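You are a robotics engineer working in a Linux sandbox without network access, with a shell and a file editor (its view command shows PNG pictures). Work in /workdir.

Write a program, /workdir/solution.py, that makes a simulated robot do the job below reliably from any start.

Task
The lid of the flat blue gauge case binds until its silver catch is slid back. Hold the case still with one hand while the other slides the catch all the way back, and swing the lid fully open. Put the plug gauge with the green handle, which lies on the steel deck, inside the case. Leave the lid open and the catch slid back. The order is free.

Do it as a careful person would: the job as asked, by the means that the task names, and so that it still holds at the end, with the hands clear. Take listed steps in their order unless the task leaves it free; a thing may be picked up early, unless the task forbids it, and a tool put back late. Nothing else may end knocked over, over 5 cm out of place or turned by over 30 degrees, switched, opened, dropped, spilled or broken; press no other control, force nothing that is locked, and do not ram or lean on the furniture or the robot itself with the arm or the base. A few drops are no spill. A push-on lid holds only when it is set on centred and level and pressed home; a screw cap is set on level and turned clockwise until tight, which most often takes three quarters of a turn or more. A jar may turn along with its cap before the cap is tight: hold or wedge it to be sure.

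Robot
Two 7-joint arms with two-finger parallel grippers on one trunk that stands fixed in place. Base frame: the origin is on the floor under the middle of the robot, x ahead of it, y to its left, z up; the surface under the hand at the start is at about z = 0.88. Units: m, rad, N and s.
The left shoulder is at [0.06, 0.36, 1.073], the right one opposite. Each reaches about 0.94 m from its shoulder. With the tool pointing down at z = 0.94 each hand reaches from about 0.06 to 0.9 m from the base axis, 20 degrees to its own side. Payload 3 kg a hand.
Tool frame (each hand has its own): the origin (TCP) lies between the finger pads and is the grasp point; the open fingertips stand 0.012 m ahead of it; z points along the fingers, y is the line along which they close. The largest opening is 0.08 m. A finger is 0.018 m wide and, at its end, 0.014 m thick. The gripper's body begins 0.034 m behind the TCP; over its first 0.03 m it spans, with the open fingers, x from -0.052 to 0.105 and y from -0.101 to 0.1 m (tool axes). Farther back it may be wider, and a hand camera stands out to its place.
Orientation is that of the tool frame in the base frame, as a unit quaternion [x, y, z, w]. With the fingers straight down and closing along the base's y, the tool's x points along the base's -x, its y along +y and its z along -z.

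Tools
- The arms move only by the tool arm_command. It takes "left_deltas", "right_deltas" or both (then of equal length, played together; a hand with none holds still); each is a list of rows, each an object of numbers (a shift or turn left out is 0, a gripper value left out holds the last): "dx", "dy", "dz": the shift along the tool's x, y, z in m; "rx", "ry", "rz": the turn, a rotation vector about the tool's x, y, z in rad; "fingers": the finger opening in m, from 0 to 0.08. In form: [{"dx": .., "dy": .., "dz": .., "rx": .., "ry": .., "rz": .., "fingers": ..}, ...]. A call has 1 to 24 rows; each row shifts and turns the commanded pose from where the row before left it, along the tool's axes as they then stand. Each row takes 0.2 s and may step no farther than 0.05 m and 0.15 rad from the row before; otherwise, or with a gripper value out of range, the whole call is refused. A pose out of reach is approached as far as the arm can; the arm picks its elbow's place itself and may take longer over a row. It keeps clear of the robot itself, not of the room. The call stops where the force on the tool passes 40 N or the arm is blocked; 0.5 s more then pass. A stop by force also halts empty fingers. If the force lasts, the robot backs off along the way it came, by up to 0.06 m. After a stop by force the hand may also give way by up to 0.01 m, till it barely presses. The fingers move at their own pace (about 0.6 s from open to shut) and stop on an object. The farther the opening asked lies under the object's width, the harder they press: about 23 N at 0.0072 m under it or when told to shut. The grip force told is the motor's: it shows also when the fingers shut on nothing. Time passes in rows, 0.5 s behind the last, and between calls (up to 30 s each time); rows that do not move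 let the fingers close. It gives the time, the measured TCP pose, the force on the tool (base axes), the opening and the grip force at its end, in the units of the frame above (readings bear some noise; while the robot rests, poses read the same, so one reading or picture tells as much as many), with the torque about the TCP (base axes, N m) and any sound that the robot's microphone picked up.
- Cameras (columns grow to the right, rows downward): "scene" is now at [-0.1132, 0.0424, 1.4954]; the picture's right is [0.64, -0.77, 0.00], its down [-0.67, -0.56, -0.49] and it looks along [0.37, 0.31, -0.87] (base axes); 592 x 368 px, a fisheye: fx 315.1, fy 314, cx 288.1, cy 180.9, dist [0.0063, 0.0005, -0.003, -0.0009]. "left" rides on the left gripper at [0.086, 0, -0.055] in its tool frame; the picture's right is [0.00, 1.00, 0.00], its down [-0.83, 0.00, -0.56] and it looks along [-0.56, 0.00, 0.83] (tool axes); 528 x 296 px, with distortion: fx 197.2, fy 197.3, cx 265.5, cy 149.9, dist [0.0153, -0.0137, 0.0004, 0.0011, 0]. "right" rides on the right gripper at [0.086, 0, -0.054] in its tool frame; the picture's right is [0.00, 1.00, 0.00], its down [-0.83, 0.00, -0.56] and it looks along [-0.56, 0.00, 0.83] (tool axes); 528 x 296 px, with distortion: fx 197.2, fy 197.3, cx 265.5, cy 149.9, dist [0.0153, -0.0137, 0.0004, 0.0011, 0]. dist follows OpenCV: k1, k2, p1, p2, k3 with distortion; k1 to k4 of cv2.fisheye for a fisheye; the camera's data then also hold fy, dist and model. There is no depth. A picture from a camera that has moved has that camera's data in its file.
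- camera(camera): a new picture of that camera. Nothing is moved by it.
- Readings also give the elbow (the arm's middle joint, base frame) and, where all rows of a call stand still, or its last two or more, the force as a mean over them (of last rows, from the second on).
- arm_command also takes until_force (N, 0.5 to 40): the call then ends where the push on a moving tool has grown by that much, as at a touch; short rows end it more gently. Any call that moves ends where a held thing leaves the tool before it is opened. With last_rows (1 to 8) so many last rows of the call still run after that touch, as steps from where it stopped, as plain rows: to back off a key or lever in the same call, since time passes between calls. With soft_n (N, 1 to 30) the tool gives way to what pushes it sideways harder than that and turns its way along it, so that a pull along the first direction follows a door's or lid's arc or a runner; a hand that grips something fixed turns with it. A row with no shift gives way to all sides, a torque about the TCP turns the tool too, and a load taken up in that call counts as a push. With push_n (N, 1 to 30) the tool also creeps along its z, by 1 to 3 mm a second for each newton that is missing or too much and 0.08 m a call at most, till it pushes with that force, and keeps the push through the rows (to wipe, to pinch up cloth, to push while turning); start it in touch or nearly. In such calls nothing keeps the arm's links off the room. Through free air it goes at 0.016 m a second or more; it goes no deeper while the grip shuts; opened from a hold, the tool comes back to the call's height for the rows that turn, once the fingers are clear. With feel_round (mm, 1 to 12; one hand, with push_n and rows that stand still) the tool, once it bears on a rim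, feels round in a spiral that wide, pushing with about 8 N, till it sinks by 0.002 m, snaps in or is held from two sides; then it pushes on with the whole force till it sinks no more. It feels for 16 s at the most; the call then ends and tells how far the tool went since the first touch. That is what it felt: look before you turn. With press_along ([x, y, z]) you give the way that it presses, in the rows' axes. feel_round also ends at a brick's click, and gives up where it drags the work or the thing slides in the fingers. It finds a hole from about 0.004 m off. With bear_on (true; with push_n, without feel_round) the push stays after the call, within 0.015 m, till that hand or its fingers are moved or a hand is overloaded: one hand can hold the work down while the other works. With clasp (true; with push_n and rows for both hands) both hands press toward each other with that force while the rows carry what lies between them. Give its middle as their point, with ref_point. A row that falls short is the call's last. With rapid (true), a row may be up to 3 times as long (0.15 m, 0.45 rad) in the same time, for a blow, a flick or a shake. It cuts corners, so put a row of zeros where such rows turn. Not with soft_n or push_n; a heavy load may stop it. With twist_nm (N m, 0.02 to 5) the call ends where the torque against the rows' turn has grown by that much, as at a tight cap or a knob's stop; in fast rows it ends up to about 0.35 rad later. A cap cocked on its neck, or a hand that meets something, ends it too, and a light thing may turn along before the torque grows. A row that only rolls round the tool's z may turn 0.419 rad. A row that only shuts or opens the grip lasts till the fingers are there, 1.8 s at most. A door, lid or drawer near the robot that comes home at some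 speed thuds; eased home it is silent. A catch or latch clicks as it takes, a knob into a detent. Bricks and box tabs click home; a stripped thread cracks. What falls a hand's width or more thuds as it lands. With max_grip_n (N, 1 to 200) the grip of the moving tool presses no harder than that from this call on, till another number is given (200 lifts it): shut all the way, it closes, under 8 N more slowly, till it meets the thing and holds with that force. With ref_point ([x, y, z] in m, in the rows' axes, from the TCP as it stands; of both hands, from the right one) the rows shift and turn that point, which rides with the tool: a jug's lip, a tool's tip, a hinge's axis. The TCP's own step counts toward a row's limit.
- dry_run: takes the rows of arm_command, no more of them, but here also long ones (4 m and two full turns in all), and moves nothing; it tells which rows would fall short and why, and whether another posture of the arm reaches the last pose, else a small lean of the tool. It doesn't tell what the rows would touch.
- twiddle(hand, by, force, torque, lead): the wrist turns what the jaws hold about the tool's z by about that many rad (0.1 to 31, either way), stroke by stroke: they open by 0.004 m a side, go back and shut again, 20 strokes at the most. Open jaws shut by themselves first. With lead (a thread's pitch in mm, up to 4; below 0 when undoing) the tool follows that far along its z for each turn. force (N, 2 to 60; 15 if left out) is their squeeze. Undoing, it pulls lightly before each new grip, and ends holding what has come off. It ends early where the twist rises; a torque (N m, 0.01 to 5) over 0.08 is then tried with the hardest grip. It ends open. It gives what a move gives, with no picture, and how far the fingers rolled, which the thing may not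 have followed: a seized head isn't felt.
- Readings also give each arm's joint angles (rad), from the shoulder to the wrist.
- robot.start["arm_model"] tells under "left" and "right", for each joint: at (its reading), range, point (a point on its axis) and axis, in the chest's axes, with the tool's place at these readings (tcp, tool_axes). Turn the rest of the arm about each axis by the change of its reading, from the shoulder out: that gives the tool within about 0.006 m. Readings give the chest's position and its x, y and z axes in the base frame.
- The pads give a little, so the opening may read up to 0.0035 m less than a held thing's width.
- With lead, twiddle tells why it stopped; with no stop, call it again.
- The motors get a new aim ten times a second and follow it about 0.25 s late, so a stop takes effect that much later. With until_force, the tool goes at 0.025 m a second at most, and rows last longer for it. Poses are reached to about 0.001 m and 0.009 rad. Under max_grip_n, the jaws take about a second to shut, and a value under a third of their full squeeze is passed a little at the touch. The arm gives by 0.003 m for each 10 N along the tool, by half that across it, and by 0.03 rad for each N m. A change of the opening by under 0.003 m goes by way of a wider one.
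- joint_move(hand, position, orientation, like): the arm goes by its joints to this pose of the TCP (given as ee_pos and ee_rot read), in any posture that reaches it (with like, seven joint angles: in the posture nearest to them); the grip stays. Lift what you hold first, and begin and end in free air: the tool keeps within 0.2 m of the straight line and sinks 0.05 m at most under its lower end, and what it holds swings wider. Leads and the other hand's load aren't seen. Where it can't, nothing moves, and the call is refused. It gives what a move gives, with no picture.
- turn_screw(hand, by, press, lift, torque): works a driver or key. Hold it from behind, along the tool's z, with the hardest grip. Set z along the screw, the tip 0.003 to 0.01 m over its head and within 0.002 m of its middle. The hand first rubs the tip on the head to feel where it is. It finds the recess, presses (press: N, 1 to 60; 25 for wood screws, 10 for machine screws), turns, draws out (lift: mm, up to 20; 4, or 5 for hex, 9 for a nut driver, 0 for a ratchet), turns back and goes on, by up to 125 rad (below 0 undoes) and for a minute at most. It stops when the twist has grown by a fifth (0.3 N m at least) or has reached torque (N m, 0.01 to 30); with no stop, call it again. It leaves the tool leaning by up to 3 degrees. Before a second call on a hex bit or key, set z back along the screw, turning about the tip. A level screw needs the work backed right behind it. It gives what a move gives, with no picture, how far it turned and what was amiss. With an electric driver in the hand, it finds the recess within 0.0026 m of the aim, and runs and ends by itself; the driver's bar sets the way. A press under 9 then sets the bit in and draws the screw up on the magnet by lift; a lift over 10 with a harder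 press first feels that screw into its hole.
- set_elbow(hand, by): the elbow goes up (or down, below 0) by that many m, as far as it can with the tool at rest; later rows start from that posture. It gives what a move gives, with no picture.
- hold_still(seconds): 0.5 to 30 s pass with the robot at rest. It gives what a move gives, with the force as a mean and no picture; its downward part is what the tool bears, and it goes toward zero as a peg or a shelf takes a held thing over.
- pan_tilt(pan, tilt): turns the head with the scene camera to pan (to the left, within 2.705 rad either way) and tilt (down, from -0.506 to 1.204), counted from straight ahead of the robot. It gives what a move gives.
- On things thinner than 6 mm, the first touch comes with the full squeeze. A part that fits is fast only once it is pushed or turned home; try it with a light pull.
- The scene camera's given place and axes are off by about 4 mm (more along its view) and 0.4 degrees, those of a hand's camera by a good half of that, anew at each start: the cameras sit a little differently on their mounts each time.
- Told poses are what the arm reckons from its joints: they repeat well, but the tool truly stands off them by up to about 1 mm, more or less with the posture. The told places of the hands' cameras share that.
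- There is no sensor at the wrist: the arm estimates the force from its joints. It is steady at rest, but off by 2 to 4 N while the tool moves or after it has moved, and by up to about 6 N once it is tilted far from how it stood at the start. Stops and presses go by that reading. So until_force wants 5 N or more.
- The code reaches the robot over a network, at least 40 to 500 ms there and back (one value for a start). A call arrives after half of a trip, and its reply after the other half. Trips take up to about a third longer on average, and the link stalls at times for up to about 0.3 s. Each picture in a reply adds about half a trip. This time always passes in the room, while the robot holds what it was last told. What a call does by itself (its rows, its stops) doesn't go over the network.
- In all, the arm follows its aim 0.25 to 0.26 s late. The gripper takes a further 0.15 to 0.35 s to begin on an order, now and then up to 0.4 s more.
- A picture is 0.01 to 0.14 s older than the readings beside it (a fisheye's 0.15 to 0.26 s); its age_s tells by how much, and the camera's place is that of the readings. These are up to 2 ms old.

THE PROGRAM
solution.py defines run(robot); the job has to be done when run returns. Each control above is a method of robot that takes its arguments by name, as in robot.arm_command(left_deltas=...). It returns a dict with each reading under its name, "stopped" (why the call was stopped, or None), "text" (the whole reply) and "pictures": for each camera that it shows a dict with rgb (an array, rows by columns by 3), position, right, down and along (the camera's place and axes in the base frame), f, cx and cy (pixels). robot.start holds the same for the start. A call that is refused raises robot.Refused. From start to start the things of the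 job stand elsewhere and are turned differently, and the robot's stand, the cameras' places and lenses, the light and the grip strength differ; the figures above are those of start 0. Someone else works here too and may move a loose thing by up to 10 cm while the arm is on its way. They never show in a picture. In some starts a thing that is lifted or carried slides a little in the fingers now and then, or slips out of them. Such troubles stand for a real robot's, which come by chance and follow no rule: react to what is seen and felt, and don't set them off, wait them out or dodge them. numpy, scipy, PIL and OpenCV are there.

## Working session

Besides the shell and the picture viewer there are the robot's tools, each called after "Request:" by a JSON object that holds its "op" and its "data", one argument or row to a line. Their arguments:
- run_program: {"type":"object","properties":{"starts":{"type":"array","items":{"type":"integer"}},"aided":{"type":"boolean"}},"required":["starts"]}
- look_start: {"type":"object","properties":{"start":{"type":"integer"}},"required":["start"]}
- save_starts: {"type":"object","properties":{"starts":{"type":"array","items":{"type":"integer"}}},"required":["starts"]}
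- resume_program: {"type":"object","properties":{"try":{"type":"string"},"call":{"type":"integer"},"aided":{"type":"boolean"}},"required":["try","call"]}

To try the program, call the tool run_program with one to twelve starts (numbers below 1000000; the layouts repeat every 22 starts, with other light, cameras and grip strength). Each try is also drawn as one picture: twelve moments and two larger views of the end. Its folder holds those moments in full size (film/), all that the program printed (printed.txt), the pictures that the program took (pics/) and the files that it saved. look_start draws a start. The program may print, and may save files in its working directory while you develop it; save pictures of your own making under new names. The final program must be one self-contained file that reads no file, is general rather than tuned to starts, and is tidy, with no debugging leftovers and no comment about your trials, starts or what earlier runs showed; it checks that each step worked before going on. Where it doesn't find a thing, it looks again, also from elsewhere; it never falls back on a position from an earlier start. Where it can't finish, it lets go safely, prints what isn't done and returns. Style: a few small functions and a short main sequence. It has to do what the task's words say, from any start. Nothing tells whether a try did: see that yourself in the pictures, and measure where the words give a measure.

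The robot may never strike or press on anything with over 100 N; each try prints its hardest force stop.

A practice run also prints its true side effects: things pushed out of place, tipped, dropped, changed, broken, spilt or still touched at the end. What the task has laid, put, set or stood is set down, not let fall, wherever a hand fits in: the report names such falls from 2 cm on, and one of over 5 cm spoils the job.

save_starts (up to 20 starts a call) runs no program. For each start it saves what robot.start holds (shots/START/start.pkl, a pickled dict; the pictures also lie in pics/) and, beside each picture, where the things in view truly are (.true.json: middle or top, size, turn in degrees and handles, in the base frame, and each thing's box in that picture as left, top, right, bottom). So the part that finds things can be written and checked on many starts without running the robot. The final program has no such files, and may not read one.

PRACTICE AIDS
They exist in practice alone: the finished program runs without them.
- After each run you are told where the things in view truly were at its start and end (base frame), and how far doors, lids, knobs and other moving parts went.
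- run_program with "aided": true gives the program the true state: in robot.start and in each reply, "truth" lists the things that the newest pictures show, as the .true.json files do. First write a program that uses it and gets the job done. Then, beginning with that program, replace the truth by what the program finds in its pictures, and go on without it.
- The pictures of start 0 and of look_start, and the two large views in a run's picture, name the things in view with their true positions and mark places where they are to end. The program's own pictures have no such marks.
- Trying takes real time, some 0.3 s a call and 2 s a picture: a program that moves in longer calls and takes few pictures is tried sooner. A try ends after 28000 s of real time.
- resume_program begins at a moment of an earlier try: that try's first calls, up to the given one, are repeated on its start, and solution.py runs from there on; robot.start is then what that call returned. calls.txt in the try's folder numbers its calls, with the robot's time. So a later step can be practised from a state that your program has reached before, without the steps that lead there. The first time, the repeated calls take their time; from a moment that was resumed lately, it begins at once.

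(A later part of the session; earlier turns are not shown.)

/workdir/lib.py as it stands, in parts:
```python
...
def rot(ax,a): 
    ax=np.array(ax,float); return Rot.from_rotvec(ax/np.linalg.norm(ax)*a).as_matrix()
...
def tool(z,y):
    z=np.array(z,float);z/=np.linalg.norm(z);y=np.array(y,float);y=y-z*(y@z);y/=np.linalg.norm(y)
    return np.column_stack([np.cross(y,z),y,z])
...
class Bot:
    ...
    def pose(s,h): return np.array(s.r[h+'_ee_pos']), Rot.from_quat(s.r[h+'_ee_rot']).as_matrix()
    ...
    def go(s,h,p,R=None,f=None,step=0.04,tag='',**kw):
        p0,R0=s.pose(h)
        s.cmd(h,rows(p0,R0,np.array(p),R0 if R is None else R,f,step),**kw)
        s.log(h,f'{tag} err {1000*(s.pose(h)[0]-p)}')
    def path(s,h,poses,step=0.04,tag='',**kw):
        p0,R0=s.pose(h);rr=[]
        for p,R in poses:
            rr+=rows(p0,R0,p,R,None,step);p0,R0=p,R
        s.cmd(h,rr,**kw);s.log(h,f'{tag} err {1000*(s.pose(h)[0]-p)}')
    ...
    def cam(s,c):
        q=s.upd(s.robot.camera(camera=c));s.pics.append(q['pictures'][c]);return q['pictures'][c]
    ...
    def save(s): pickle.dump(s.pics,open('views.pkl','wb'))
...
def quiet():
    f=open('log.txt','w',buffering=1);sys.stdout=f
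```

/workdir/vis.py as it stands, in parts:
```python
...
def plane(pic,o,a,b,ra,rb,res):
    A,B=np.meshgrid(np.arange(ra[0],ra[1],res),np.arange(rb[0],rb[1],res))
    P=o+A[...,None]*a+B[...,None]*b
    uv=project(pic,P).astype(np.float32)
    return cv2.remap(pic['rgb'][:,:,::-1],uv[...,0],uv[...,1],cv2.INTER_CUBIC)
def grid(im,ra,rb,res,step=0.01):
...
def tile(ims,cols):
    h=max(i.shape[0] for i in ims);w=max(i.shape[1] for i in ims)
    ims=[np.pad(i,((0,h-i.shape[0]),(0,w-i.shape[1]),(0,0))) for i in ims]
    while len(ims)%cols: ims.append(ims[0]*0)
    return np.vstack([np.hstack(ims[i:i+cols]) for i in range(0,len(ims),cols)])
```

```bash
cd /workdir; cat tab.py; python3 tab.py; cat shots/20/pics/000_scene.true.json 2>/dev/null | head -150; ls shots/20 shots/20/pics; nproc
```

```text
import json,pickle,glob,numpy as np
for s in range(40):
    T={}
    for c in ['scene','left','right']:
        for t in json.load(open(f'shots/{s}/pics/000_{c}.true.json'))['things']:
            T.setdefault(t['name'],t)
    d=pickle.load(open(f'shots/{s}/start.pkl','rb'))
    c=T.get('blue gauge case');k=T.get('gauge case catch');l=T.get('gauge case lid');g=T.get('green plug gauge')
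    print(s,'case',c['centre'],c['size'],c['yaw'],'catch',k['centre'],k['axis'],k['shut_open'],'| lid',l['pivot'],l['handles'],l['axis'],l['shut_open'],'| g',g['centre'],g['size'],g['yaw'])
    print('     ',d['left_ee_pos'],d['right_ee_pos'],d['head pan, tilt'],[ (n,T[n]['centre']) for n in T if 'gauge case' not in n and 'green' not in n and n not in ('belt speed dial','right lane switch')])
0 case [0.465, 0.109, 0.894] [0.13, 0.164, 0.028] -106.0 catch [0.446, 0.042, 0.905] [-0.96, 0.27, 0.0] [0.0, 0.022] | lid [0.482, 0.171, 0.908] [[0.468, 0.078, 0.928]] [-0.96, 0.27, 0.0] [0.0, 105.0] | g [0.534, 0.398, 0.887] [0.013, 0.08, 0.015] 35.0
      [0.442, 0.4257, 1.1489] [0.554, -0.0176, 1.1576] [0.696, 1.063] [('belt emergency stop', [0.455, 0.69, 0.961]), ('empty graphite tray', [0.768, -0.17, 0.883])]
1 case [0.522, -0.135, 0.894] [0.13, 0.164, 0.028] 8.0 catch [0.591, -0.126, 0.905] [0.13, -0.99, 0.0] [0.0, 0.022] | lid [0.458, -0.144, 0.908] [[0.549, -0.119, 0.928]] [0.13, -0.99, 0.0] [0.0, 105.0] | g [0.619, 0.474, 0.887] [0.013, 0.08, 0.015] -171.0
      [0.4693, 0.1234, 1.2236] [0.5178, -0.2599, 1.135] [0.291, 0.763] [('empty graphite tray', [0.768, -0.12, 0.883])]
2 case [0.495, -0.184, 0.894] [0.13, 0.164, 0.028] -165.0 catch [0.427, -0.202, 0.905] [-0.25, 0.97, 0.0] [0.0, 0.022] | lid [0.558, -0.168, 0.908] [[0.47, -0.203, 0.928]] [-0.25, 0.97, 0.0] [0.0, 105.0] | g [0.609, 0.236, 0.887] [0.013, 0.08, 0.015] 11.0
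      [0.5168, 0.0286, 1.2269] [0.45, -0.3601, 1.1431] [0.021, 0.583] []
3 case [0.46, -0.063, 0.894] [0.13, 0.164, 0.028] 101.0 catch [0.447, 0.006, 0.905] [0.98, 0.18, 0.0] [0.0, 0.022] | lid [0.472, -0.127, 0.908] [[0.443, -0.037, 0.928]] [0.98, 0.18, 0.0] [0.0, 105.0] | g [0.484, 0.082, 0.887] [0.013, 0.08, 0.015] 125.0
      [0.5871, 0.1668, 1.1789] [0.5811, -0.2708, 1.1946] [-0.297, 1.201] [('empty graphite tray', [0.718, -0.22, 0.883]), ('pressed iron ring', [0.91, 0.08, 0.888])]
4 case [0.547, -0.09, 0.894] [0.13, 0.164, 0.028] 143.0 catch [0.491, -0.048, 0.905] [0.6, 0.8, 0.0] [0.0, 0.022] | lid [0.599, -0.128, 0.908] [[0.517, -0.082, 0.928]] [0.6, 0.8, 0.0] [0.0, 105.0] | g [0.62, 0.336, 0.887] [0.013, 0.08, 0.015] -2.0
      [0.5937, 0.2633, 1.1506] [0.4626, -0.2453, 1.1899] [0.323, 0.545] [('belt emergency stop', [0.505, 0.64, 0.961])]
5 case [0.488, -0.029, 0.894] [0.13, 0.164, 0.028] 113.0 catch [0.46, 0.035, 0.905] [0.92, 0.39, 0.0] [0.0, 0.022] | lid [0.513, -0.089, 0.908] [[0.465, -0.007, 0.928]] [0.92, 0.39, 0.0] [0.0, 105.0] | g [0.543, 0.563, 0.887] [0.013, 0.08, 0.015] 19.0
      [0.5464, 0.2521, 1.193] [0.6126, -0.2193, 1.1536] [0.03, 0.88] [('empty graphite tray', [0.818, -0.17, 0.883])]
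6 case [0.543, -0.186, 0.894] [0.13, 0.164, 0.028] 121.0 catch [0.508, -0.126, 0.905] [0.86, 0.51, 0.0] [0.0, 0.022] | lid [0.577, -0.242, 0.908] [[0.518, -0.167, 0.928]] [0.86, 0.51, 0.0] [0.0, 105.0] | g [0.534, 0.1, 0.887] [0.013, 0.08, 0.015] -69.0
      [0.591, 0.0918, 1.1881] [0.4795, -0.4061, 1.191] [-0.101, 0.667] [('empty graphite tray', [0.818, -0.12, 0.883])]
7 case [0.595, -0.098, 0.894] [0.13, 0.164, 0.028] -179.0 catch [0.525, -0.099, 0.905] [-0.02, 1.0, 0.0] [0.0, 0.022] | lid [0.66, -0.097, 0.908] [[0.566, -0.111, 0.928]] [-0.02, 1.0, 0.0] [0.0, 105.0] | g [0.633, 0.187, 0.887] [0.013, 0.08, 0.015] 151.0
      [0.5348, 0.1829, 1.1752] [0.471, -0.3212, 1.2079] [-0.208, 0.951] []
8 case [0.433, 0.2, 0.894] [0.13, 0.164, 0.028] -129.0 catch [0.389, 0.146, 0.905] [-0.78, 0.63, 0.0] [0.0, 0.022] | lid [0.474, 0.251, 0.908] [[0.424, 0.17, 0.928]] [-0.78, 0.63, 0.0] [0.0, 105.0] | g [0.608, 0.166, 0.887] [0.013, 0.08, 0.015] 145.0
      [0.5026, 0.4662, 1.1372] [0.5884, -0.0506, 1.1364] [0.133, 1.061] [('empty graphite tray', [0.768, -0.12, 0.883]), ('belt emergency stop', [0.455, 0.74, 0.961])]
9 case [0.46, -0.189, 0.894] [0.13, 0.164, 0.028] 114.0 catch [0.431, -0.125, 0.905] [0.91, 0.4, 0.0] [0.0, 0.022] | lid [0.486, -0.249, 0.908] [[0.437, -0.167, 0.928]] [0.91, 0.4, 0.0] [0.0, 105.0] | g [0.424, 0.15, 0.887] [0.013, 0.08, 0.015] 166.0
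      [0.3346, 0.0281, 1.1772] [0.4853, -0.442, 1.1741] [0.101, 0.445] []
10 case [0.475, -0.029, 0.894] [0.13, 0.164, 0.028] 35.0 catch [0.532, 0.012, 0.905] [0.58, -0.82, 0.0] [0.0, 0.022] | lid [0.422, -0.066, 0.908] [[0.492, -0.002, 0.928]] [0.58, -0.82, 0.0] [0.0, 105.0] | g [0.517, 0.187, 0.887] [0.013, 0.08, 0.015] 77.0
      [0.5657, 0.2823, 1.1499] [0.6042, -0.2061, 1.2046] [-0.182, 0.885] [('empty graphite tray', [0.718, -0.12, 0.883]), ('pressed iron ring', [0.91, 0.18, 0.888])]
11 case [0.518, -0.03, 0.894] [0.13, 0.164, 0.028] 108.0 catch [0.496, 0.036, 0.905] [0.95, 0.31, 0.0] [0.0, 0.022] | lid [0.538, -0.092, 0.908] [[0.497, -0.006, 0.928]] [0.95, 0.31, 0.0] [0.0, 105.0] | g [0.47, 0.226, 0.887] [0.013, 0.08, 0.015] -13.0
      [0.4933, 0.2642, 1.1498] [0.504, -0.1944, 1.1374] [0.079, 1.021] [('empty graphite tray', [0.818, -0.12, 0.883])]
12 case [0.436, -0.38, 0.894] [0.13, 0.164, 0.028] 135.0 catch [0.387, -0.331, 0.905] [0.71, 0.71, 0.0] [0.0, 0.022] | lid [0.482, -0.426, 0.908] [[0.407, -0.368, 0.928]] [0.71, 0.71, 0.0] [0.0, 105.0] | g [0.39, -0.002, 0.887] [0.013, 0.08, 0.015] -77.0
      [0.3344, -0.0306, 1.1608] [0.281, -0.4367, 1.1828] [-0.532, 1.0] []
13 case [0.461, -0.099, 0.894] [0.13, 0.164, 0.028] -2.0 catch [0.531, -0.101, 0.905] [-0.03, -1.0, 0.0] [0.0, 0.022] | lid [0.396, -0.097, 0.908] [[0.49, -0.088, 0.928]] [-0.03, -1.0, 0.0] [0.0, 105.0] | g [0.528, 0.17, 0.887] [0.013, 0.08, 0.015] 168.0
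      [0.5995, 0.1078, 1.1871] [0.4442, -0.2951, 1.1579] [0.066, 0.948] []
14 case [0.446, -0.189, 0.894] [0.13, 0.164, 0.028] 84.0 catch [0.453, -0.12, 0.905] [0.99, -0.1, 0.0] [0.0, 0.022] | lid [0.439, -0.254, 0.908] [[0.437, -0.159, 0.928]] [0.99, -0.1, 0.0] [0.0, 105.0] | g [0.472, 0.279, 0.887] [0.013, 0.08, 0.015] -165.0
      [0.5239, 0.0513, 1.1842] [0.4927, -0.3249, 1.2055] [-0.161, 0.564] [('empty graphite tray', [0.718, -0.22, 0.883])]
15 case [0.515, -0.317, 0.894] [0.13, 0.164, 0.028] -154.0 catch [0.452, -0.348, 0.905] [-0.43, 0.9, 0.0] [0.0, 0.022] | lid [0.574, -0.289, 0.908] [[0.494, -0.341, 0.928]] [-0.43, 0.9, 0.0] [0.0, 105.0] | g [0.5, 0.216, 0.887] [0.013, 0.08, 0.015] -62.0
      [0.5668, 0.0016, 1.203] [0.415, -0.4307, 1.1836] [-0.405, 1.058] [('empty graphite tray', [0.768, -0.22, 0.883])]
16 case [0.479, -0.051, 0.894] [0.13, 0.164, 0.028] 23.0 catch [0.543, -0.023, 0.905] [0.39, -0.92, 0.0] [0.0, 0.022] | lid [0.419, -0.076, 0.908] [[0.501, -0.028, 0.928]] [0.39, -0.92, 0.0] [0.0, 105.0] | g [0.537, 0.216, 0.887] [0.013, 0.08, 0.015] 172.0
      [0.5588, 0.2209, 1.2078] [0.5226, -0.2519, 1.1895] [-0.314, 0.89] [('empty graphite tray', [0.718, -0.12, 0.883])]
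17 case [0.455, -0.123, 0.894] [0.13, 0.164, 0.028] -158.0 catch [0.39, -0.149, 0.905] [-0.37, 0.93, 0.0] [0.0, 0.022] | lid [0.516, -0.1, 0.908] [[0.432, -0.145, 0.928]] [-0.37, 0.93, 0.0] [0.0, 105.0] | g [0.49, 0.192, 0.887] [0.013, 0.08, 0.015] 44.0
      [0.5301, 0.1476, 1.1748] [0.5242, -0.4007, 1.1511] [0.209, 1.201] [('empty graphite tray', [0.768, -0.22, 0.883])]
18 case [0.451, -0.104, 0.894] [0.13, 0.164, 0.028] 83.0 catch [0.46, -0.035, 0.905] [0.99, -0.13, 0.0] [0.0, 0.022] | lid [0.443, -0.168, 0.908] [[0.443, -0.074, 0.928]] [0.99, -0.13, 0.0] [0.0, 105.0] | g [0.49, 0.044, 0.887] [0.013, 0.08, 0.015] 54.0
      [0.3324, 0.0494, 1.1418] [0.558, -0.3399, 1.2] [-0.143, 0.974] [('empty graphite tray', [0.718, -0.17, 0.883])]
19 case [0.415, -0.223, 0.894] [0.13, 0.164, 0.028] -4.0 catch [0.485, -0.229, 0.905] [-0.08, -1.0, 0.0] [0.0, 0.022] | lid [0.35, -0.218, 0.908] [[0.445, -0.214, 0.928]] [-0.08, -1.0, 0.0] [0.0, 105.0] | g [0.417, 0.256, 0.887] [0.013, 0.08, 0.015] 9.0
      [0.4851, -0.0188, 1.1493] [0.4059, -0.4643, 1.1882] [0.07, 0.977] [('empty graphite tray', [0.768, -0.22, 0.883])]
20 case [0.444, -0.129, 0.894] [0.13, 0.164, 0.028] 178.0 catch [0.374, -0.126, 0.905] [0.04, 1.0, 0.0] [0.0, 0.022] | lid [0.509, -0.132, 0.908] [[0.414, -0.14, 0.928]] [0.04, 1.0, 0.0] [0.0, 105.0] | g [0.47, 0.136, 0.887] [0.013, 0.08, 0.015] -138.0
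      [0.4684, 0.1262, 1.2304] [0.446, -0.35, 1.1817] [0.246, 1.173] [('empty graphite tray', [0.718, -0.22, 0.883])]
21 case [0.535, -0.328, 0.894] [0.13, 0.164, 0.028] 82.0 catch [0.544, -0.259, 0.905] [0.99, -0.13, 0.0] [0.0, 0.022] | lid [0.526, -0.392, 0.908] [[0.527, -0.298, 0.928]] [0.99, -0.13, 0.0] [0.0, 105.0] | g [0.478, 0.025, 0.887] [0.013, 0.08, 0.015] -170.0
      [0.5596, -0.0137, 1.2371] [0.3589, -0.4779, 1.2364] [0.136, 0.401] [('empty graphite tray', [0.768, -0.17, 0.883])]
22 case [0.465, 0.109, 0.894] [0.13, 0.164, 0.028] -106.0 catch [0.446, 0.042, 0.905] [-0.96, 0.27, 0.0] [0.0, 0.022] | lid [0.482, 0.171, 0.908] [[0.468, 0.078, 0.928]] [-0.96, 0.27, 0.0] [0.0, 105.0] | g [0.534, 0.398, 0.887] [0.013, 0.08, 0.015] 35.0
      [0.5069, 0.3691, 1.2216] [0.5876, -0.1228, 1.2307] [-0.138, 0.93] [('empty graphite tray', [0.768, -0.17, 0.883]), ('belt emergency stop', [0.455, 0.69, 0.961])]
23 case [0.522, -0.135, 0.894] [0.13, 0.164, 0.028] 8.0 catch [0.591, -0.126, 0.905] [0.13, -0.99, 0.0] [0.0, 0.022] | lid [0.458, -0.144, 0.908] [[0.549, -0.119, 0.928]] [0.13, -0.99, 0.0] [0.0, 105.0] | g [0.619, 0.474, 0.887] [0.013, 0.08, 0.015] -171.0
      [0.5686, 0.1385, 1.1637] [0.545, -0.2495, 1.2205] [0.323, 0.48] [('empty graphite tray', [0.768, -0.12, 0.883])]
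24 case [0.495, -0.184, 0.894] [0.13, 0.164, 0.028] -165.0 catch [0.427, -0.202, 0.905] [-0.25, 0.97, 0.0] [0.0, 0.022] | lid [0.558, -0.168, 0.908] [[0.47, -0.203, 0.928]] [-0.25, 0.97, 0.0] [0.0, 105.0] | g [0.609, 0.236, 0.887] [0.013, 0.08, 0.015] 11.0
      [0.5235, 0.0716, 1.1899] [0.3897, -0.3396, 1.1847] [-0.469, 0.866] []
25 case [0.46, -0.063, 0.894] [0.13, 0.164, 0.028] 101.0 catch [0.447, 0.005, 0.905] [0.98, 0.18, 0.0] [0.0, 0.022] | lid [0.472, -0.127, 0.908] [[0.443, -0.037, 0.928]] [0.98, 0.18, 0.0] [0.0, 105.0] | g [0.484, 0.082, 0.887] [0.013, 0.08, 0.015] 125.0
      [0.5864, 0.1686, 1.1885] [0.4668, -0.2187, 1.2005] [-0.489, 0.791] [('empty graphite tray', [0.718, -0.22, 0.883])]
26 case [0.547, -0.089, 0.894] [0.13, 0.164, 0.028] 144.0 catch [0.491, -0.048, 0.905] [0.59, 0.8, 0.0] [0.0, 0.022] | lid [0.599, -0.128, 0.908] [[0.517, -0.082, 0.928]] [0.59, 0.8, 0.0] [0.0, 105.0] | g [0.62, 0.336, 0.887] [0.013, 0.08, 0.015] -2.0
      [0.6488, 0.191, 1.1852] [0.4653, -0.2628, 1.1675] [-0.176, 1.082] []
27 case [0.488, -0.029, 0.894] [0.13, 0.164, 0.028] 113.0 catch [0.46, 0.035, 0.905] [0.92, 0.39, 0.0] [0.0, 0.022] | lid [0.513, -0.089, 0.908] [[0.465, -0.007, 0.928]] [0.92, 0.39, 0.0] [0.0, 105.0] | g [0.543, 0.563, 0.887] [0.013, 0.08, 0.015] 19.0
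      [0.4791, 0.2044, 1.1944] [0.5365, -0.2156, 1.1533] [0.635, 0.71] [('empty graphite tray', [0.818, -0.17, 0.883])]
28 case [0.543, -0.186, 0.894] [0.13, 0.164, 0.028] 121.0 catch [0.508, -0.126, 0.905] [0.86, 0.51, 0.0] [0.0, 0.022] | lid [0.577, -0.242, 0.908] [[0.518, -0.167, 0.928]] [0.86, 0.51, 0.0] [0.0, 105.0] | g [0.534, 0.1, 0.887] [0.013, 0.08, 0.015] -69.0
      [0.5786, 0.1264, 1.2113] [0.5532, -0.4142, 1.2213] [0.272, 0.784] []
29 case [0.595, -0.098, 0.894] [0.13, 0.164, 0.028] -179.0 catch [0.525, -0.099, 0.905] [-0.02, 1.0, 0.0] [0.0, 0.022] | lid [0.66, -0.097, 0.908] [[0.566, -0.111, 0.928]] [-0.02, 1.0, 0.0] [0.0, 105.0] | g [0.633, 0.187, 0.887] [0.013, 0.08, 0.015] 151.0
      [0.5018, 0.1591, 1.1827] [0.4634, -0.2565, 1.2155] [-0.258, 0.904] []
30 case [0.433, 0.2, 0.894] [0.13, 0.164, 0.028] -129.0 catch [0.389, 0.146, 0.905] [-0.78, 0.63, 0.0] [0.0, 0.022] | lid [0.474, 0.251, 0.908] [[0.424, 0.17, 0.928]] [-0.78, 0.63, 0.0] [0.0, 105.0] | g [0.608, 0.166, 0.887] [0.013, 0.08, 0.015] 145.0
      [0.3548, 0.4082, 1.2194] [0.4852, -0.0024, 1.1573] [0.595, 0.634] [('empty graphite tray', [0.768, -0.12, 0.883]), ('belt emergency stop', [0.455, 0.74, 0.961])]
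31 case [0.46, -0.189, 0.894] [0.13, 0.164, 0.028] 114.0 catch [0.431, -0.125, 0.905] [0.91, 0.4, 0.0] [0.0, 0.022] | lid [0.486, -0.249, 0.908] [[0.437, -0.167, 0.928]] [0.91, 0.4, 0.0] [0.0, 105.0] | g [0.424, 0.15, 0.887] [0.013, 0.08, 0.015] 166.0
      [0.564, 0.0696, 1.2204] [0.3952, -0.4013, 1.2109] [0.037, 0.438] []
32 case [0.475, -0.029, 0.894] [0.13, 0.164, 0.028] 35.0 catch [0.532, 0.012, 0.905] [0.58, -0.82, 0.0] [0.0, 0.022] | lid [0.422, -0.066, 0.908] [[0.492, -0.002, 0.928]] [0.58, -0.82, 0.0] [0.0, 105.0] | g [0.517, 0.187, 0.887] [0.013, 0.08, 0.015] 77.0
      [0.5983, 0.3125, 1.2004] [0.5203, -0.2435, 1.1556] [0.058, 0.571] [('empty graphite tray', [0.718, -0.12, 0.883])]
33 case [0.518, -0.03, 0.894] [0.13, 0.164, 0.028] 108.0 catch [0.496, 0.036, 0.905] [0.95, 0.31, 0.0] [0.0, 0.022] | lid [0.538, -0.092, 0.908] [[0.497, -0.006, 0.928]] [0.95, 0.31, 0.0] [0.0, 105.0] | g [0.47, 0.226, 0.887] [0.013, 0.08, 0.015] -13.0
      [0.5314, 0.2727, 1.1675] [0.5247, -0.1584, 1.2234] [0.314, 0.487] []
34 case [0.436, -0.38, 0.894] [0.13, 0.164, 0.028] 135.0 catch [0.387, -0.331, 0.905] [0.71, 0.71, 0.0] [0.0, 0.022] | lid [0.482, -0.426, 0.908] [[0.407, -0.368, 0.928]] [0.71, 0.71, 0.0] [0.0, 105.0] | g [0.39, -0.002, 0.887] [0.013, 0.08, 0.015] -77.0
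      [0.5783, -0.0357, 1.1452] [0.3738, -0.4671, 1.1704] [-0.721, 1.093] [('empty graphite tray', [0.768, -0.17, 0.883])]
35 case [0.461, -0.099, 0.894] [0.13, 0.164, 0.028] -2.0 catch [0.531, -0.101, 0.905] [-0.03, -1.0, 0.0] [0.0, 0.022] | lid [0.396, -0.097, 0.908] [[0.49, -0.088, 0.928]] [-0.03, -1.0, 0.0] [0.0, 105.0] | g [0.528, 0.17, 0.887] [0.013, 0.08, 0.015] 168.0
      [0.5101, 0.1554, 1.1704] [0.4949, -0.2783, 1.2022] [0.349, 0.981] []
36 case [0.446, -0.189, 0.894] [0.13, 0.164, 0.028] 84.0 catch [0.453, -0.12, 0.905] [0.99, -0.1, 0.0] [0.0, 0.022] | lid [0.439, -0.254, 0.908] [[0.437, -0.159, 0.928]] [0.99, -0.1, 0.0] [0.0, 105.0] | g [0.472, 0.279, 0.887] [0.013, 0.08, 0.015] -165.0
      [0.3337, 0.0383, 1.1701] [0.571, -0.3891, 1.1582] [-0.157, 0.99] [('empty graphite tray', [0.718, -0.22, 0.883])]
37 case [0.515, -0.318, 0.894] [0.13, 0.164, 0.028] -154.0 catch [0.452, -0.348, 0.905] [-0.43, 0.9, 0.0] [0.0, 0.022] | lid [0.574, -0.29, 0.908] [[0.494, -0.341, 0.928]] [-0.43, 0.9, 0.0] [0.0, 105.0] | g [0.5, 0.216, 0.887] [0.013, 0.08, 0.015] -62.0
      [0.4824, -0.0512, 1.1872] [0.3674, -0.3803, 1.213] [-0.466, 0.738] []
38 case [0.479, -0.051, 0.894] [0.13, 0.164, 0.028] 23.0 catch [0.543, -0.023, 0.905] [0.39, -0.92, 0.0] [0.0, 0.022] | lid [0.419, -0.076, 0.908] [[0.501, -0.028, 0.928]] [0.39, -0.92, 0.0] [0.0, 105.0] | g [0.537, 0.216, 0.887] [0.013, 0.08, 0.015] 172.0
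      [0.5345, 0.223, 1.1649] [0.6338, -0.2627, 1.1647] [0.028, 0.897] [('empty graphite tray', [0.718, -0.12, 0.883])]
39 case [0.455, -0.124, 0.894] [0.13, 0.164, 0.028] -159.0 catch [0.39, -0.149, 0.905] [-0.37, 0.93, 0.0] [0.0, 0.022] | lid [0.516, -0.1, 0.908] [[0.432, -0.145, 0.928]] [-0.37, 0.93, 0.0] [0.0, 105.0] | g [0.49, 0.192, 0.887] [0.013, 0.08, 0.015] 44.0
      [0.5527, 0.138, 1.18] [0.4853, -0.3454, 1.143] [0.346, 1.056] [('empty graphite tray', [0.768, -0.22, 0.883])]
{"time_s": 0.0, "things": [{"name": "blue gauge case", "centre": [0.444, -0.129, 0.894], "size": [0.13, 0.164, 0.028], "yaw": 178.0, "tilt": 0, "foot_top_z": [0.88, 0.908], "box": [361, 66, 427, 123]}, {"name": "gauge case catch", "centre": [0.374, -0.126, 0.905], "handles": [[0.375, -0.126, 0.923]], "moves": "slides", "axis": [0.04, 1.0, 0.0], "now": 0.0, "shut_open": [0.0, 0.022], "box": [391, 103, 402, 116]}, {"name": "gauge case lid", "centre": [0.443, -0.13, 0.913], "handles": [[0.414, -0.14, 0.928]], "moves": "turns", "axis": [0.04, 1.0, 0.0], "pivot": [0.509, -0.132, 0.908], "now": -0.0, "shut_open": [0.0, 105.0], "box": [363, 61, 434, 117]}, {"name": "green plug gauge", "centre": [0.47, 0.136, 0.887], "size": [0.013, 0.08, 0.015], "yaw": -138.0, "tilt": 0, "foot_top_z": [0.88, 0.895], "box": [284, 58, 312, 72]}, {"name": "empty graphite tray", "centre": [0.718, -0.22, 0.883], "size": [0.17, 0.245, 0.006], "yaw": -180.0, "tilt": 0, "foot_top_z": [0.88, 0.886], "box": [386, 13, 465, 67]}]}shots/20:
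pics
start.pkl

shots/20/pics:
000_left.json
000_left.png
000_left.true.json
000_right.json
000_right.png
000_right.true.json
000_scene.json
000_scene.png
000_scene.true.json
2
```

View /workdir/runs/012_start20/film.png

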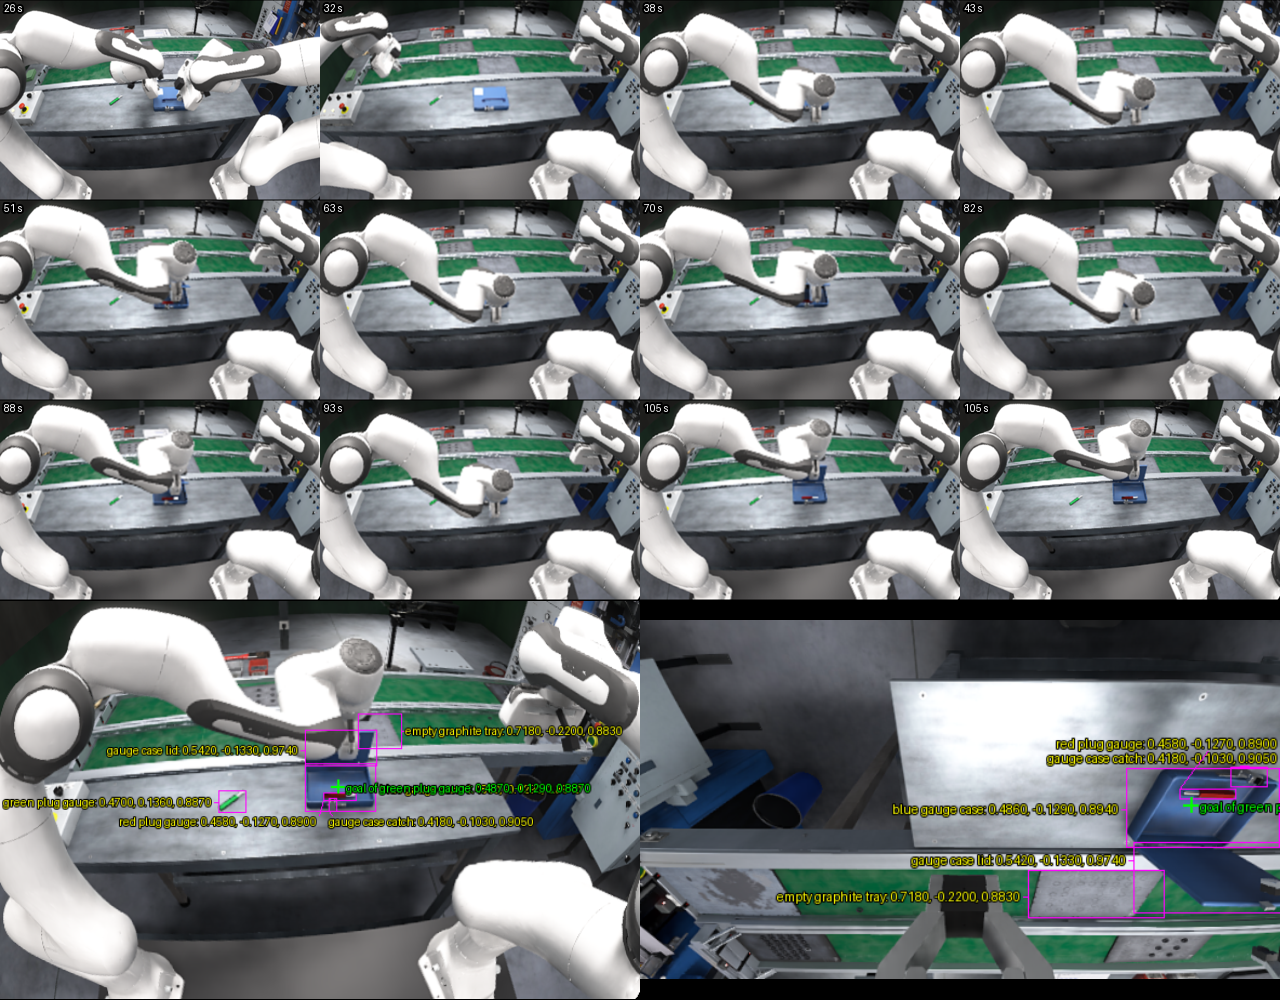

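```bash
cd /workdir; ls runs runs/012_start20 runs/012_start20/film; ls pics; python3 -c "
import pickle
d=pickle.load(open('shots/20/start.pkl','rb'))
print(d['text'])
for k,v in d['arm_model']['left'].items(): print(k,v)
for k,v in d['arm_model']['right'].items(): print(k,v)
"
```

```text
runs:
003_start20
004_start20
005_start20
006_start20
007_start20
008_start20
009_start20
010_start20
011_start20
012_start20

runs/012_start20:
calls.txt
film
film.png
log.txt
pics
printed.txt
solution.py
views.pkl

runs/012_start20/film:
00_26s.png
01_32s.png
02_38s.png
03_43s.png
04_51s.png
05_63s.png
06_70s.png
07_82s.png
08_88s.png
09_93s.png
10_105s.png
11_105s.png
m_left.png
m_right.png
m_scene.png
v.png
v2.png
time_s: 0.0
left_ee_pos: [0.4684, 0.1262, 1.2304]
left_ee_rot: [0.0, 1.0, 0.0, -0.001]
left_force: [0.0, 0.0, 0.0]
left_moment: [0.0, 0.0, 0.0]
left_gripper_width: 0.0799
left_grasp_force: 0.0
left_joint angles: [0.321, -0.286, 0.169, 1.967, 0.049, 1.457, 0.478]
left_elbow: [0.0448, 0.3499, 1.399]
right_ee_pos: [0.446, -0.35, 1.1817]
right_ee_rot: [0.001, 1.0, 0.0, 0.0]
right_force: [0.0, 0.0, 0.0]
right_moment: [0.0, 0.0, 0.0]
right_gripper_width: 0.0799
right_grasp_force: 0.0
right_joint angles: [0.065, -0.55, -0.03, 2.325, -0.016, 1.367, 0.042]
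right_elbow: [-0.0351, -0.368, 1.3859]
chest position: [-0.0, -0.0, 1.073]
chest axes: [[1.0, -0.0004, 0.0], [0.0004, 1.0, 0.0], [0.0, 0.0, 1.0]]
head pan, tilt: [0.246, 1.173]
at [0.32044, -0.28571, 0.16982, 1.96646, 0.04887, 1.45822, 0.47805]
range [[-2.86234, 2.86234], [-1.72788, 1.72788], [-2.86234, 2.86234], [0.10472, 3.03687], [-2.86234, 2.86234], [-0.57596, 3.12414], [-3.64774, 2.07694]]
point [[0.06, 0.36, 0.0], [0.06, 0.36, 0.0], [-0.0245, 0.3881, 0.3032], [0.0451, 0.3503, 0.3261], [0.3904, 0.1669, 0.3644], [0.3904, 0.1669, 0.3644], [0.4684, 0.1264, 0.2573]]
axis [[0.0, 0.0, -1.0], [0.315, 0.9491, 0.0], [0.2675, -0.0888, -0.9595], [0.4643, 0.8844, 0.0476], [-0.8822, 0.4571, 0.1134], [0.4599, 0.8879, -0.0009], [0.0014, 0.0003, 1.0]]
slides [False, False, False, False, False, False, False]
tcp [0.4682, 0.1264, 0.1573]
tool_axes [[-1.0, -0.0002, 0.0014], [-0.0002, 1.0, -0.0003], [-0.0014, -0.0003, -1.0]]
at [0.0637, -0.5496, -0.0295, 2.32408, -0.01571, 1.36659, 0.04224]
range [[-2.86234, 2.86234], [-1.72788, 1.72788], [-2.86234, 2.86234], [0.10472, 3.03687], [-2.86234, 2.86234], [-0.57596, 3.12414], [-3.64774, 2.07694]]
point [[0.06, -0.36, 0.0], [0.06, -0.36, 0.0], [-0.1047, -0.3705, 0.2695], [-0.0344, -0.3685, 0.3125], [0.358, -0.3534, 0.3156], [0.358, -0.3534, 0.3156], [0.446, -0.3497, 0.2087]]
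axis [[0.0, 0.0, 1.0], [-0.0637, 0.998, 0.0], [-0.5213, -0.0333, 0.8527], [-0.0386, 0.9991, 0.0154], [0.9785, 0.0409, -0.2023], [-0.0418, 0.9991, 0.0], [0.0006, 0.0001, -1.0]]
slides [False, False, False, False, False, False, False]
tcp [0.4461, -0.3497, 0.1087]
tool_axes [[-1.0, 0.0006, -0.0006], [0.0006, 1.0, 0.0001], [0.0006, 0.0001, -1.0]]
```

```bash
cd /workdir; cat > solution.py <<'EOF'
import sys; sys.path.insert(0,'/workdir')
from lib import *
def run(robot):
    quiet();b=Bot(robot)
    poses=[]
    # right camera looks along +y, horizontally-ish
    a=np.radians(20)
    b.go('right',np.array([0.45,-0.2,1.1]),tool([0,np.sin(a),-np.cos(a)],[-1,0,0])@rot([0,0,1],0))
    print(b.pose('right'))
    for yaw in (0,-45,-90,45,90):
        b.go('left',np.array([0.45,0.03,1.03]),rot(Z,np.radians(yaw))@D,0.02)
        b.cam('right');poses.append(b.pose('left'))
    pickle.dump(poses,open('poses.pkl','wb'))
    b.save()
EOF
python3 - <<'EOF'
import sys; sys.path.insert(0,'/workdir')
from lib import *
a=np.radians(20)
R=tool([0,np.sin(a),-np.cos(a)],[-1,0,0]);print(R, R@[-0.56,0,0.83])
EOF
```

```text
[[-0.     -1.      0.    ]
 [-0.9397  0.      0.342 ]
 [-0.342   0.     -0.9397]] [ 0.      0.8101 -0.5884]
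```

```bash
cd /workdir; sed -i 's/a=np.radians(20)/a=np.radians(40)/; s/np.array(\[0.45,-0.2,1.1\])/np.array([0.45,-0.22,1.17])/' solution.py; cat solution.py | head -12
```

```text
import sys; sys.path.insert(0,'/workdir')
from lib import *
def run(robot):
    quiet();b=Bot(robot)
    poses=[]
    # right camera looks along +y, horizontally-ish
    a=np.radians(40)
    b.go('right',np.array([0.45,-0.22,1.17]),tool([0,np.sin(a),-np.cos(a)],[-1,0,0])@rot([0,0,1],0))
    print(b.pose('right'))
    for yaw in (0,-45,-90,45,90):
        b.go('left',np.array([0.45,0.03,1.03]),rot(Z,np.radians(yaw))@D,0.02)
        b.cam('right');poses.append(b.pose('left'))
```

Request:
{"op": "run_program", "data": {
  "starts": [20],
  "aided": true
}}

```text
start 20: the program ran to its end; ended at 19 s after 11 calls; force stops 0; side effects: none; picture: runs/013_start20/film.png
truly, at the start (base frame, m): blue gauge case middle [0.444, -0.129, 0.894], turned 178.0 degrees; gauge case catch middle [0.374, -0.126, 0.905], slid to 0.0 (shut 0.0, open 0.022); gauge case lid middle [0.443, -0.13, 0.913], turned to -0.0 degrees (shut 0.0, open 105.0); green plug gauge middle [0.47, 0.136, 0.887], turned -138.0 degrees; empty graphite tray middle [0.718, -0.22, 0.883], turned -180.0 degrees
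truly, at the end (base frame, m): blue gauge case middle [0.444, -0.129, 0.894], turned 178.0 degrees; gauge case catch middle [0.374, -0.126, 0.905], slid to 0.0 (shut 0.0, open 0.022); gauge case lid middle [0.443, -0.13, 0.913], turned to -0.0 degrees (shut 0.0, open 105.0); green plug gauge middle [0.47, 0.136, 0.887], turned -138.0 degrees; empty graphite tray middle [0.718, -0.22, 0.883], turned -180.0 degrees
truly, parts that move: gauge case catch slides from 0 (shut) to 22 (open) mm: 0 at the start, 0 to 0 on the way, 0 at the end; gauge case lid turns from 0 (shut) to 105 (open) degrees: -0 at the start, -0 to -0 on the way, -0 at the end
```

```bash
cd /workdir; cat runs/013_start20/log.txt; python3 - <<'EOF'
import sys; sys.path.insert(0,'/workdir')
from lib import *;from vis import *
V=pickle.load(open('runs/013_start20/views.pkl','rb'));P=pickle.load(open('runs/013_start20/poses.pkl','rb'))
ims=[]
for v,(p,R) in zip(V,P):
    # rectify on vertical plane through TCP facing the camera
    o=p; a=np.array([1.,0,0]); b=np.array([0,0,-1.])
    ra,rb=(-0.15,0.15),(-0.26,0.03)
    ims.append(grid(plane(v,o,a,b,ra,rb,0.0006),ra,rb,0.0006,0.02))
cv2.imwrite('pics/v.png',tile(ims,3))
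EOF
```

```text
 err [-0.2  0.6 -0.7] right t 3.2 [0.4498, -0.2194, 1.1693] F [-0.7, 0.1, 2.0] w 0.0799 0.0 stop  []
(array([ 0.4498, -0.2194,  1.1693]), array([[ 0.0027, -1.    , -0.001 ],
       [-0.7655, -0.0027,  0.6434],
       [-0.6434, -0.001 , -0.7655]]))
 err [-0.2  0.4 -0.1] left t 5.2 [0.4498, 0.0304, 1.0299] F [-2.5, 3.3, 0.2] w 0.0205 0.0 stop  []
 err [ 0.4 -0.1 -0.4] left t 7.4 [0.4504, 0.0299, 1.0296] F [-2.6, 1.0, -0.3] w 0.0205 0.0 stop  []
 err [0.  0.  0.6] left t 9.7 [0.45, 0.03, 1.0306] F [-2.5, 1.6, 1.0] w 0.0205 0.0 stop  []
 err [-0.1 -0.2  0.5] left t 14.3 [0.4499, 0.0298, 1.0305] F [-0.5, 2.5, -0.3] w 0.0205 0.0 stop  []
 err [-0.1  0.2  0.6] left t 18.9 [0.4499, 0.0302, 1.0306] F [-2.6, 1.8, -1.2] w 0.0205 0.0 stop  []
```

View /workdir/pics/v.png

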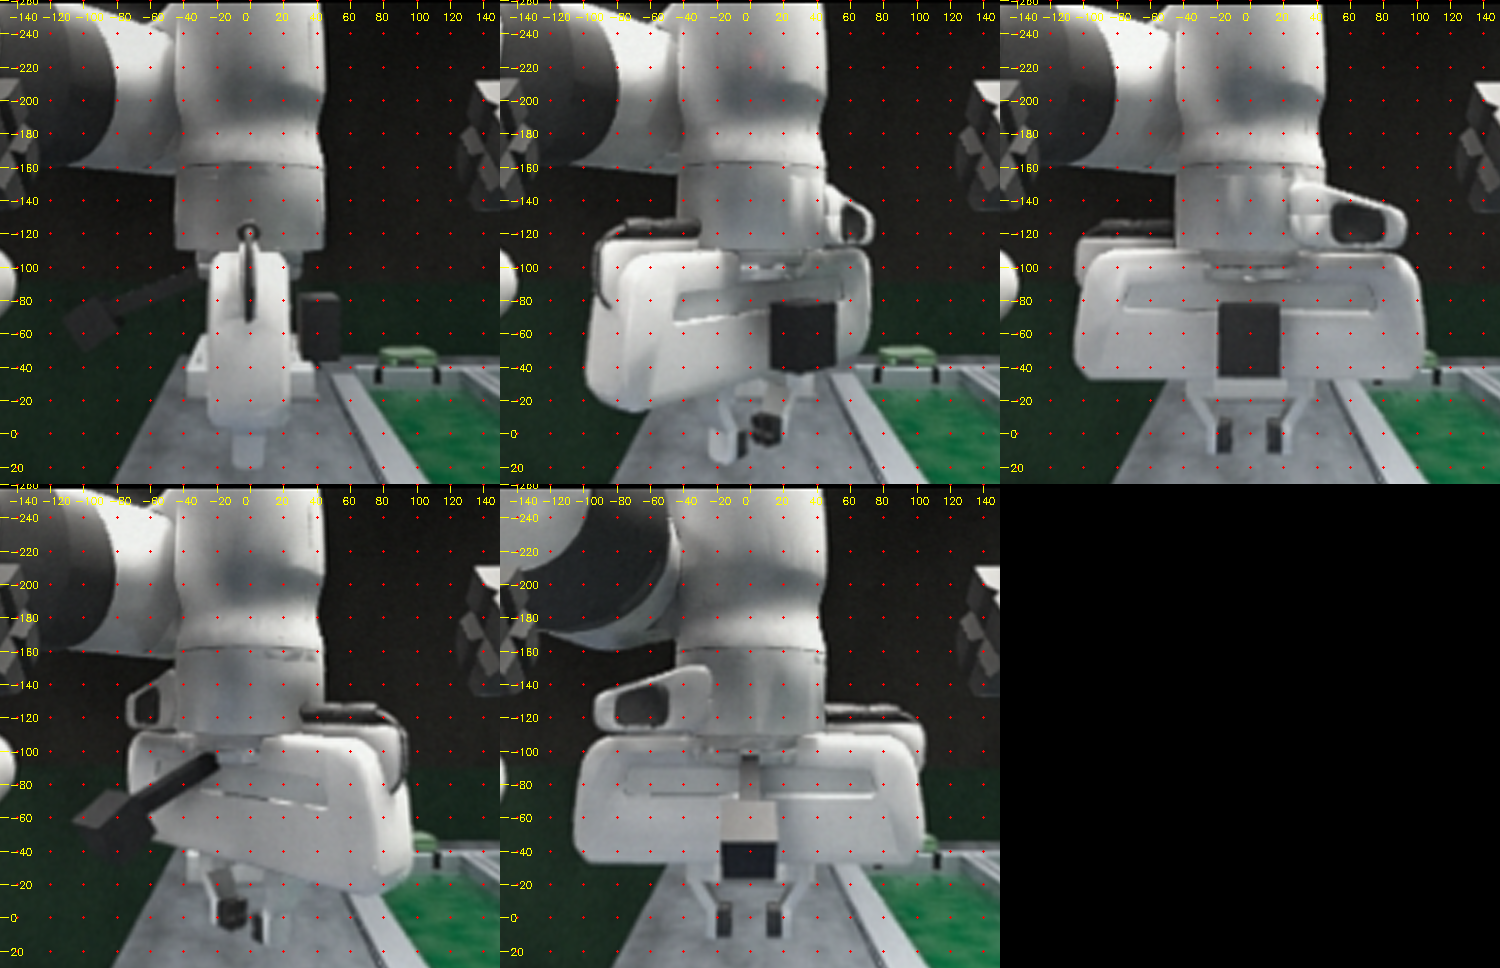

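```bash
cd /workdir; cat > place_opt.py <<'EOF'
import sys; sys.path.insert(0,'/workdir')
from lib import *
from scipy.optimize import differential_evolution
import itertools
def hull(pts,n=9):
    pts=np.array(pts,float);out=[]
    for a,b in itertools.combinations(pts,2): out+=list(a+np.linspace(0,1,n)[:,None]*(b-a))
    return np.array(out)
body=hull([(sx*x,sy*y,z) for sx in(1,-1) for sy in (1,-1) for x,y,z in((0.024,0.03,-0.034),(0.018,0.101,-0.034),(0.032,0.03,-0.06),(0.02,0.101,-0.1),(0.032,0.03,-0.1))],21)
box=hull([(x,y,z) for x in(-0.052,-0.03) for y in(-0.017,0.017) for z in(-0.04,-0.082)])
cam=hull([(x,y,z) for x in(0.08,0.11) for y in(-0.017,0.017) for z in(-0.045,-0.082)])
def fingers(w): return np.vstack([hull([(x,s*(w/2+t),z) for x in(-0.009,0.009) for t,z in((0,0.012),(0.014,0.012),(0.0,-0.034),(0.026,-0.034))]) for s in(1,-1)])
def sdbox(P,lo,hi):
    c=(np.array(lo)+hi)/2;h=(np.array(hi)-lo)/2;q=np.abs(P-c)-h
    return np.linalg.norm(np.maximum(q,0),axis=1)+np.minimum(q.max(1),0)
def d_lid(P,a=105):
    H=np.array([-0.065,0,0.908]);Q=(P-H)@rot([0,-1,0],np.radians(a))+H
    return sdbox(Q,[-0.065,-0.081,0.908],[0.07,0.081,0.918]).min()
def d_wall(P):
    return min(sdbox(P,lo,hi).min() for lo,hi in(([-0.065,-0.082,0.88],[-0.058,0.082,0.908]),([0.058,-0.082,0.88],[0.065,0.082,0.908]),([-0.065,0.077,0.88],[0.065,0.082,0.908]),([-0.065,-0.082,0.88],[0.065,-0.077,0.908]),([0.06,-0.032,0.88],[0.075,-0.012,0.928])))
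def d_red(P): return min(sdbox(P,[0.02,-0.042,0.883],[0.034,0.013,0.898]).min(),sdbox(P,[0.022,0.013,0.883],[0.032,0.038,0.896]).min())
def clear(v,w=0.019,full=False):
    x,y,psi,pitch,off=v
    g=np.array([np.cos(psi),np.sin(psi),0]);n=np.cross(Z,g)
    c=np.array([x,y,0.8905])
    G=np.array([c+g*t+n*s for t in np.linspace(-0.04,0.04,17) for s in(-0.0065,0.0065)])
    R=tool(-np.cos(pitch)*Z-np.sin(pitch)*g,-n)
    assert R[:,0]@g>0
    p=c+g*off;p[2]=0.8975
    Fi=fingers(w)@R.T+p;B=np.vstack([body,box])@R.T+p;C=cam@R.T+p
    d=dict(gw=d_wall(G),gr=d_red(G),fw=d_wall(Fi),fr=d_red(Fi),bl=d_lid(B),bw=d_wall(np.vstack([B,C])),cd=C[:,2].min()-0.895)
    return {k:round(1000*v,1) for k,v in d.items()} if full else min(d.values())
if __name__=='__main__':
  for side in(1,-1):
    for pm in(0.001,0.17):
        r=differential_evolution(lambda v:-clear(v),[(-0.03,0.02),tuple(sorted((0,side*0.06))),tuple(sorted((0,side*1.3))),(0,pm),(-0.012,0.012)],seed=0,maxiter=40,popsize=10,polish=False)
        print(side,r.x,np.degrees(r.x[2:4]),clear(r.x,full=True))
EOF
time python3 place_opt.py
```

```text
1 [-0.0007  0.0428  0.5065  0.0008 -0.0103] [29.0224  0.0458] {'gw': np.float64(9.1), 'gr': np.float64(9.0), 'fw': np.float64(9.1), 'fr': np.float64(10.6), 'bl': np.float64(9.2), 'bw': np.float64(9.2), 'cd': np.float64(47.4)}
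1 [-0.0098  0.0389  0.5098  0.1614 -0.0083] [29.2101  9.2482] {'gw': np.float64(10.1), 'gr': np.float64(10.1), 'fw': np.float64(10.5), 'fr': np.float64(15.4), 'bl': np.float64(10.1), 'bw': np.float64(10.1), 'cd': np.float64(29.2)}
-1 [-0.0107 -0.0394 -0.5516  0.0002 -0.0001] [-31.6064   0.0124] {'gw': np.float64(9.8), 'gr': np.float64(7.8), 'fw': np.float64(7.8), 'fr': np.float64(9.2), 'bl': np.float64(7.9), 'bw': np.float64(23.5), 'cd': np.float64(47.5)}
-1 [-0.0109 -0.0397 -0.5837  0.1573 -0.0041] [-33.4425   9.014 ] {'gw': np.float64(9.9), 'gr': np.float64(8.9), 'fw': np.float64(8.7), 'fr': np.float64(11.3), 'bl': np.float64(8.9), 'bw': np.float64(19.3), 'cd': np.float64(29.7)}
real	0m31.865s
user	0m31.894s
sys	0m0.084s
```

```bash
cd /workdir; python3 - <<'EOF'
import sys; sys.path.insert(0,'/workdir')
from lib import *;from vis import *
import json
ims=[]
for s in (1,23,8,30,7,29,5,27,4):
    d=pickle.load(open(f'shots/{s}/start.pkl','rb'))
    T={}
    for c in ['scene','left','right']:
        for t in json.load(open(f'shots/{s}/pics/000_{c}.true.json'))['things']: T.setdefault(t['name'],t)
    g=np.array(T['green plug gauge']['centre'])
    for c in ('scene','left'):
        ra,rb=(-0.12,0.12),(-0.12,0.12)
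        ims.append(grid(plane(d['pictures'][c],g,np.array([0,-1.,0]),np.array([-1.,0,0]),ra,rb,0.001),ra,rb,0.001,0.04))
cv2.imwrite('pics/v.png',tile(ims,6))
EOF
```

```text
(no output)
```

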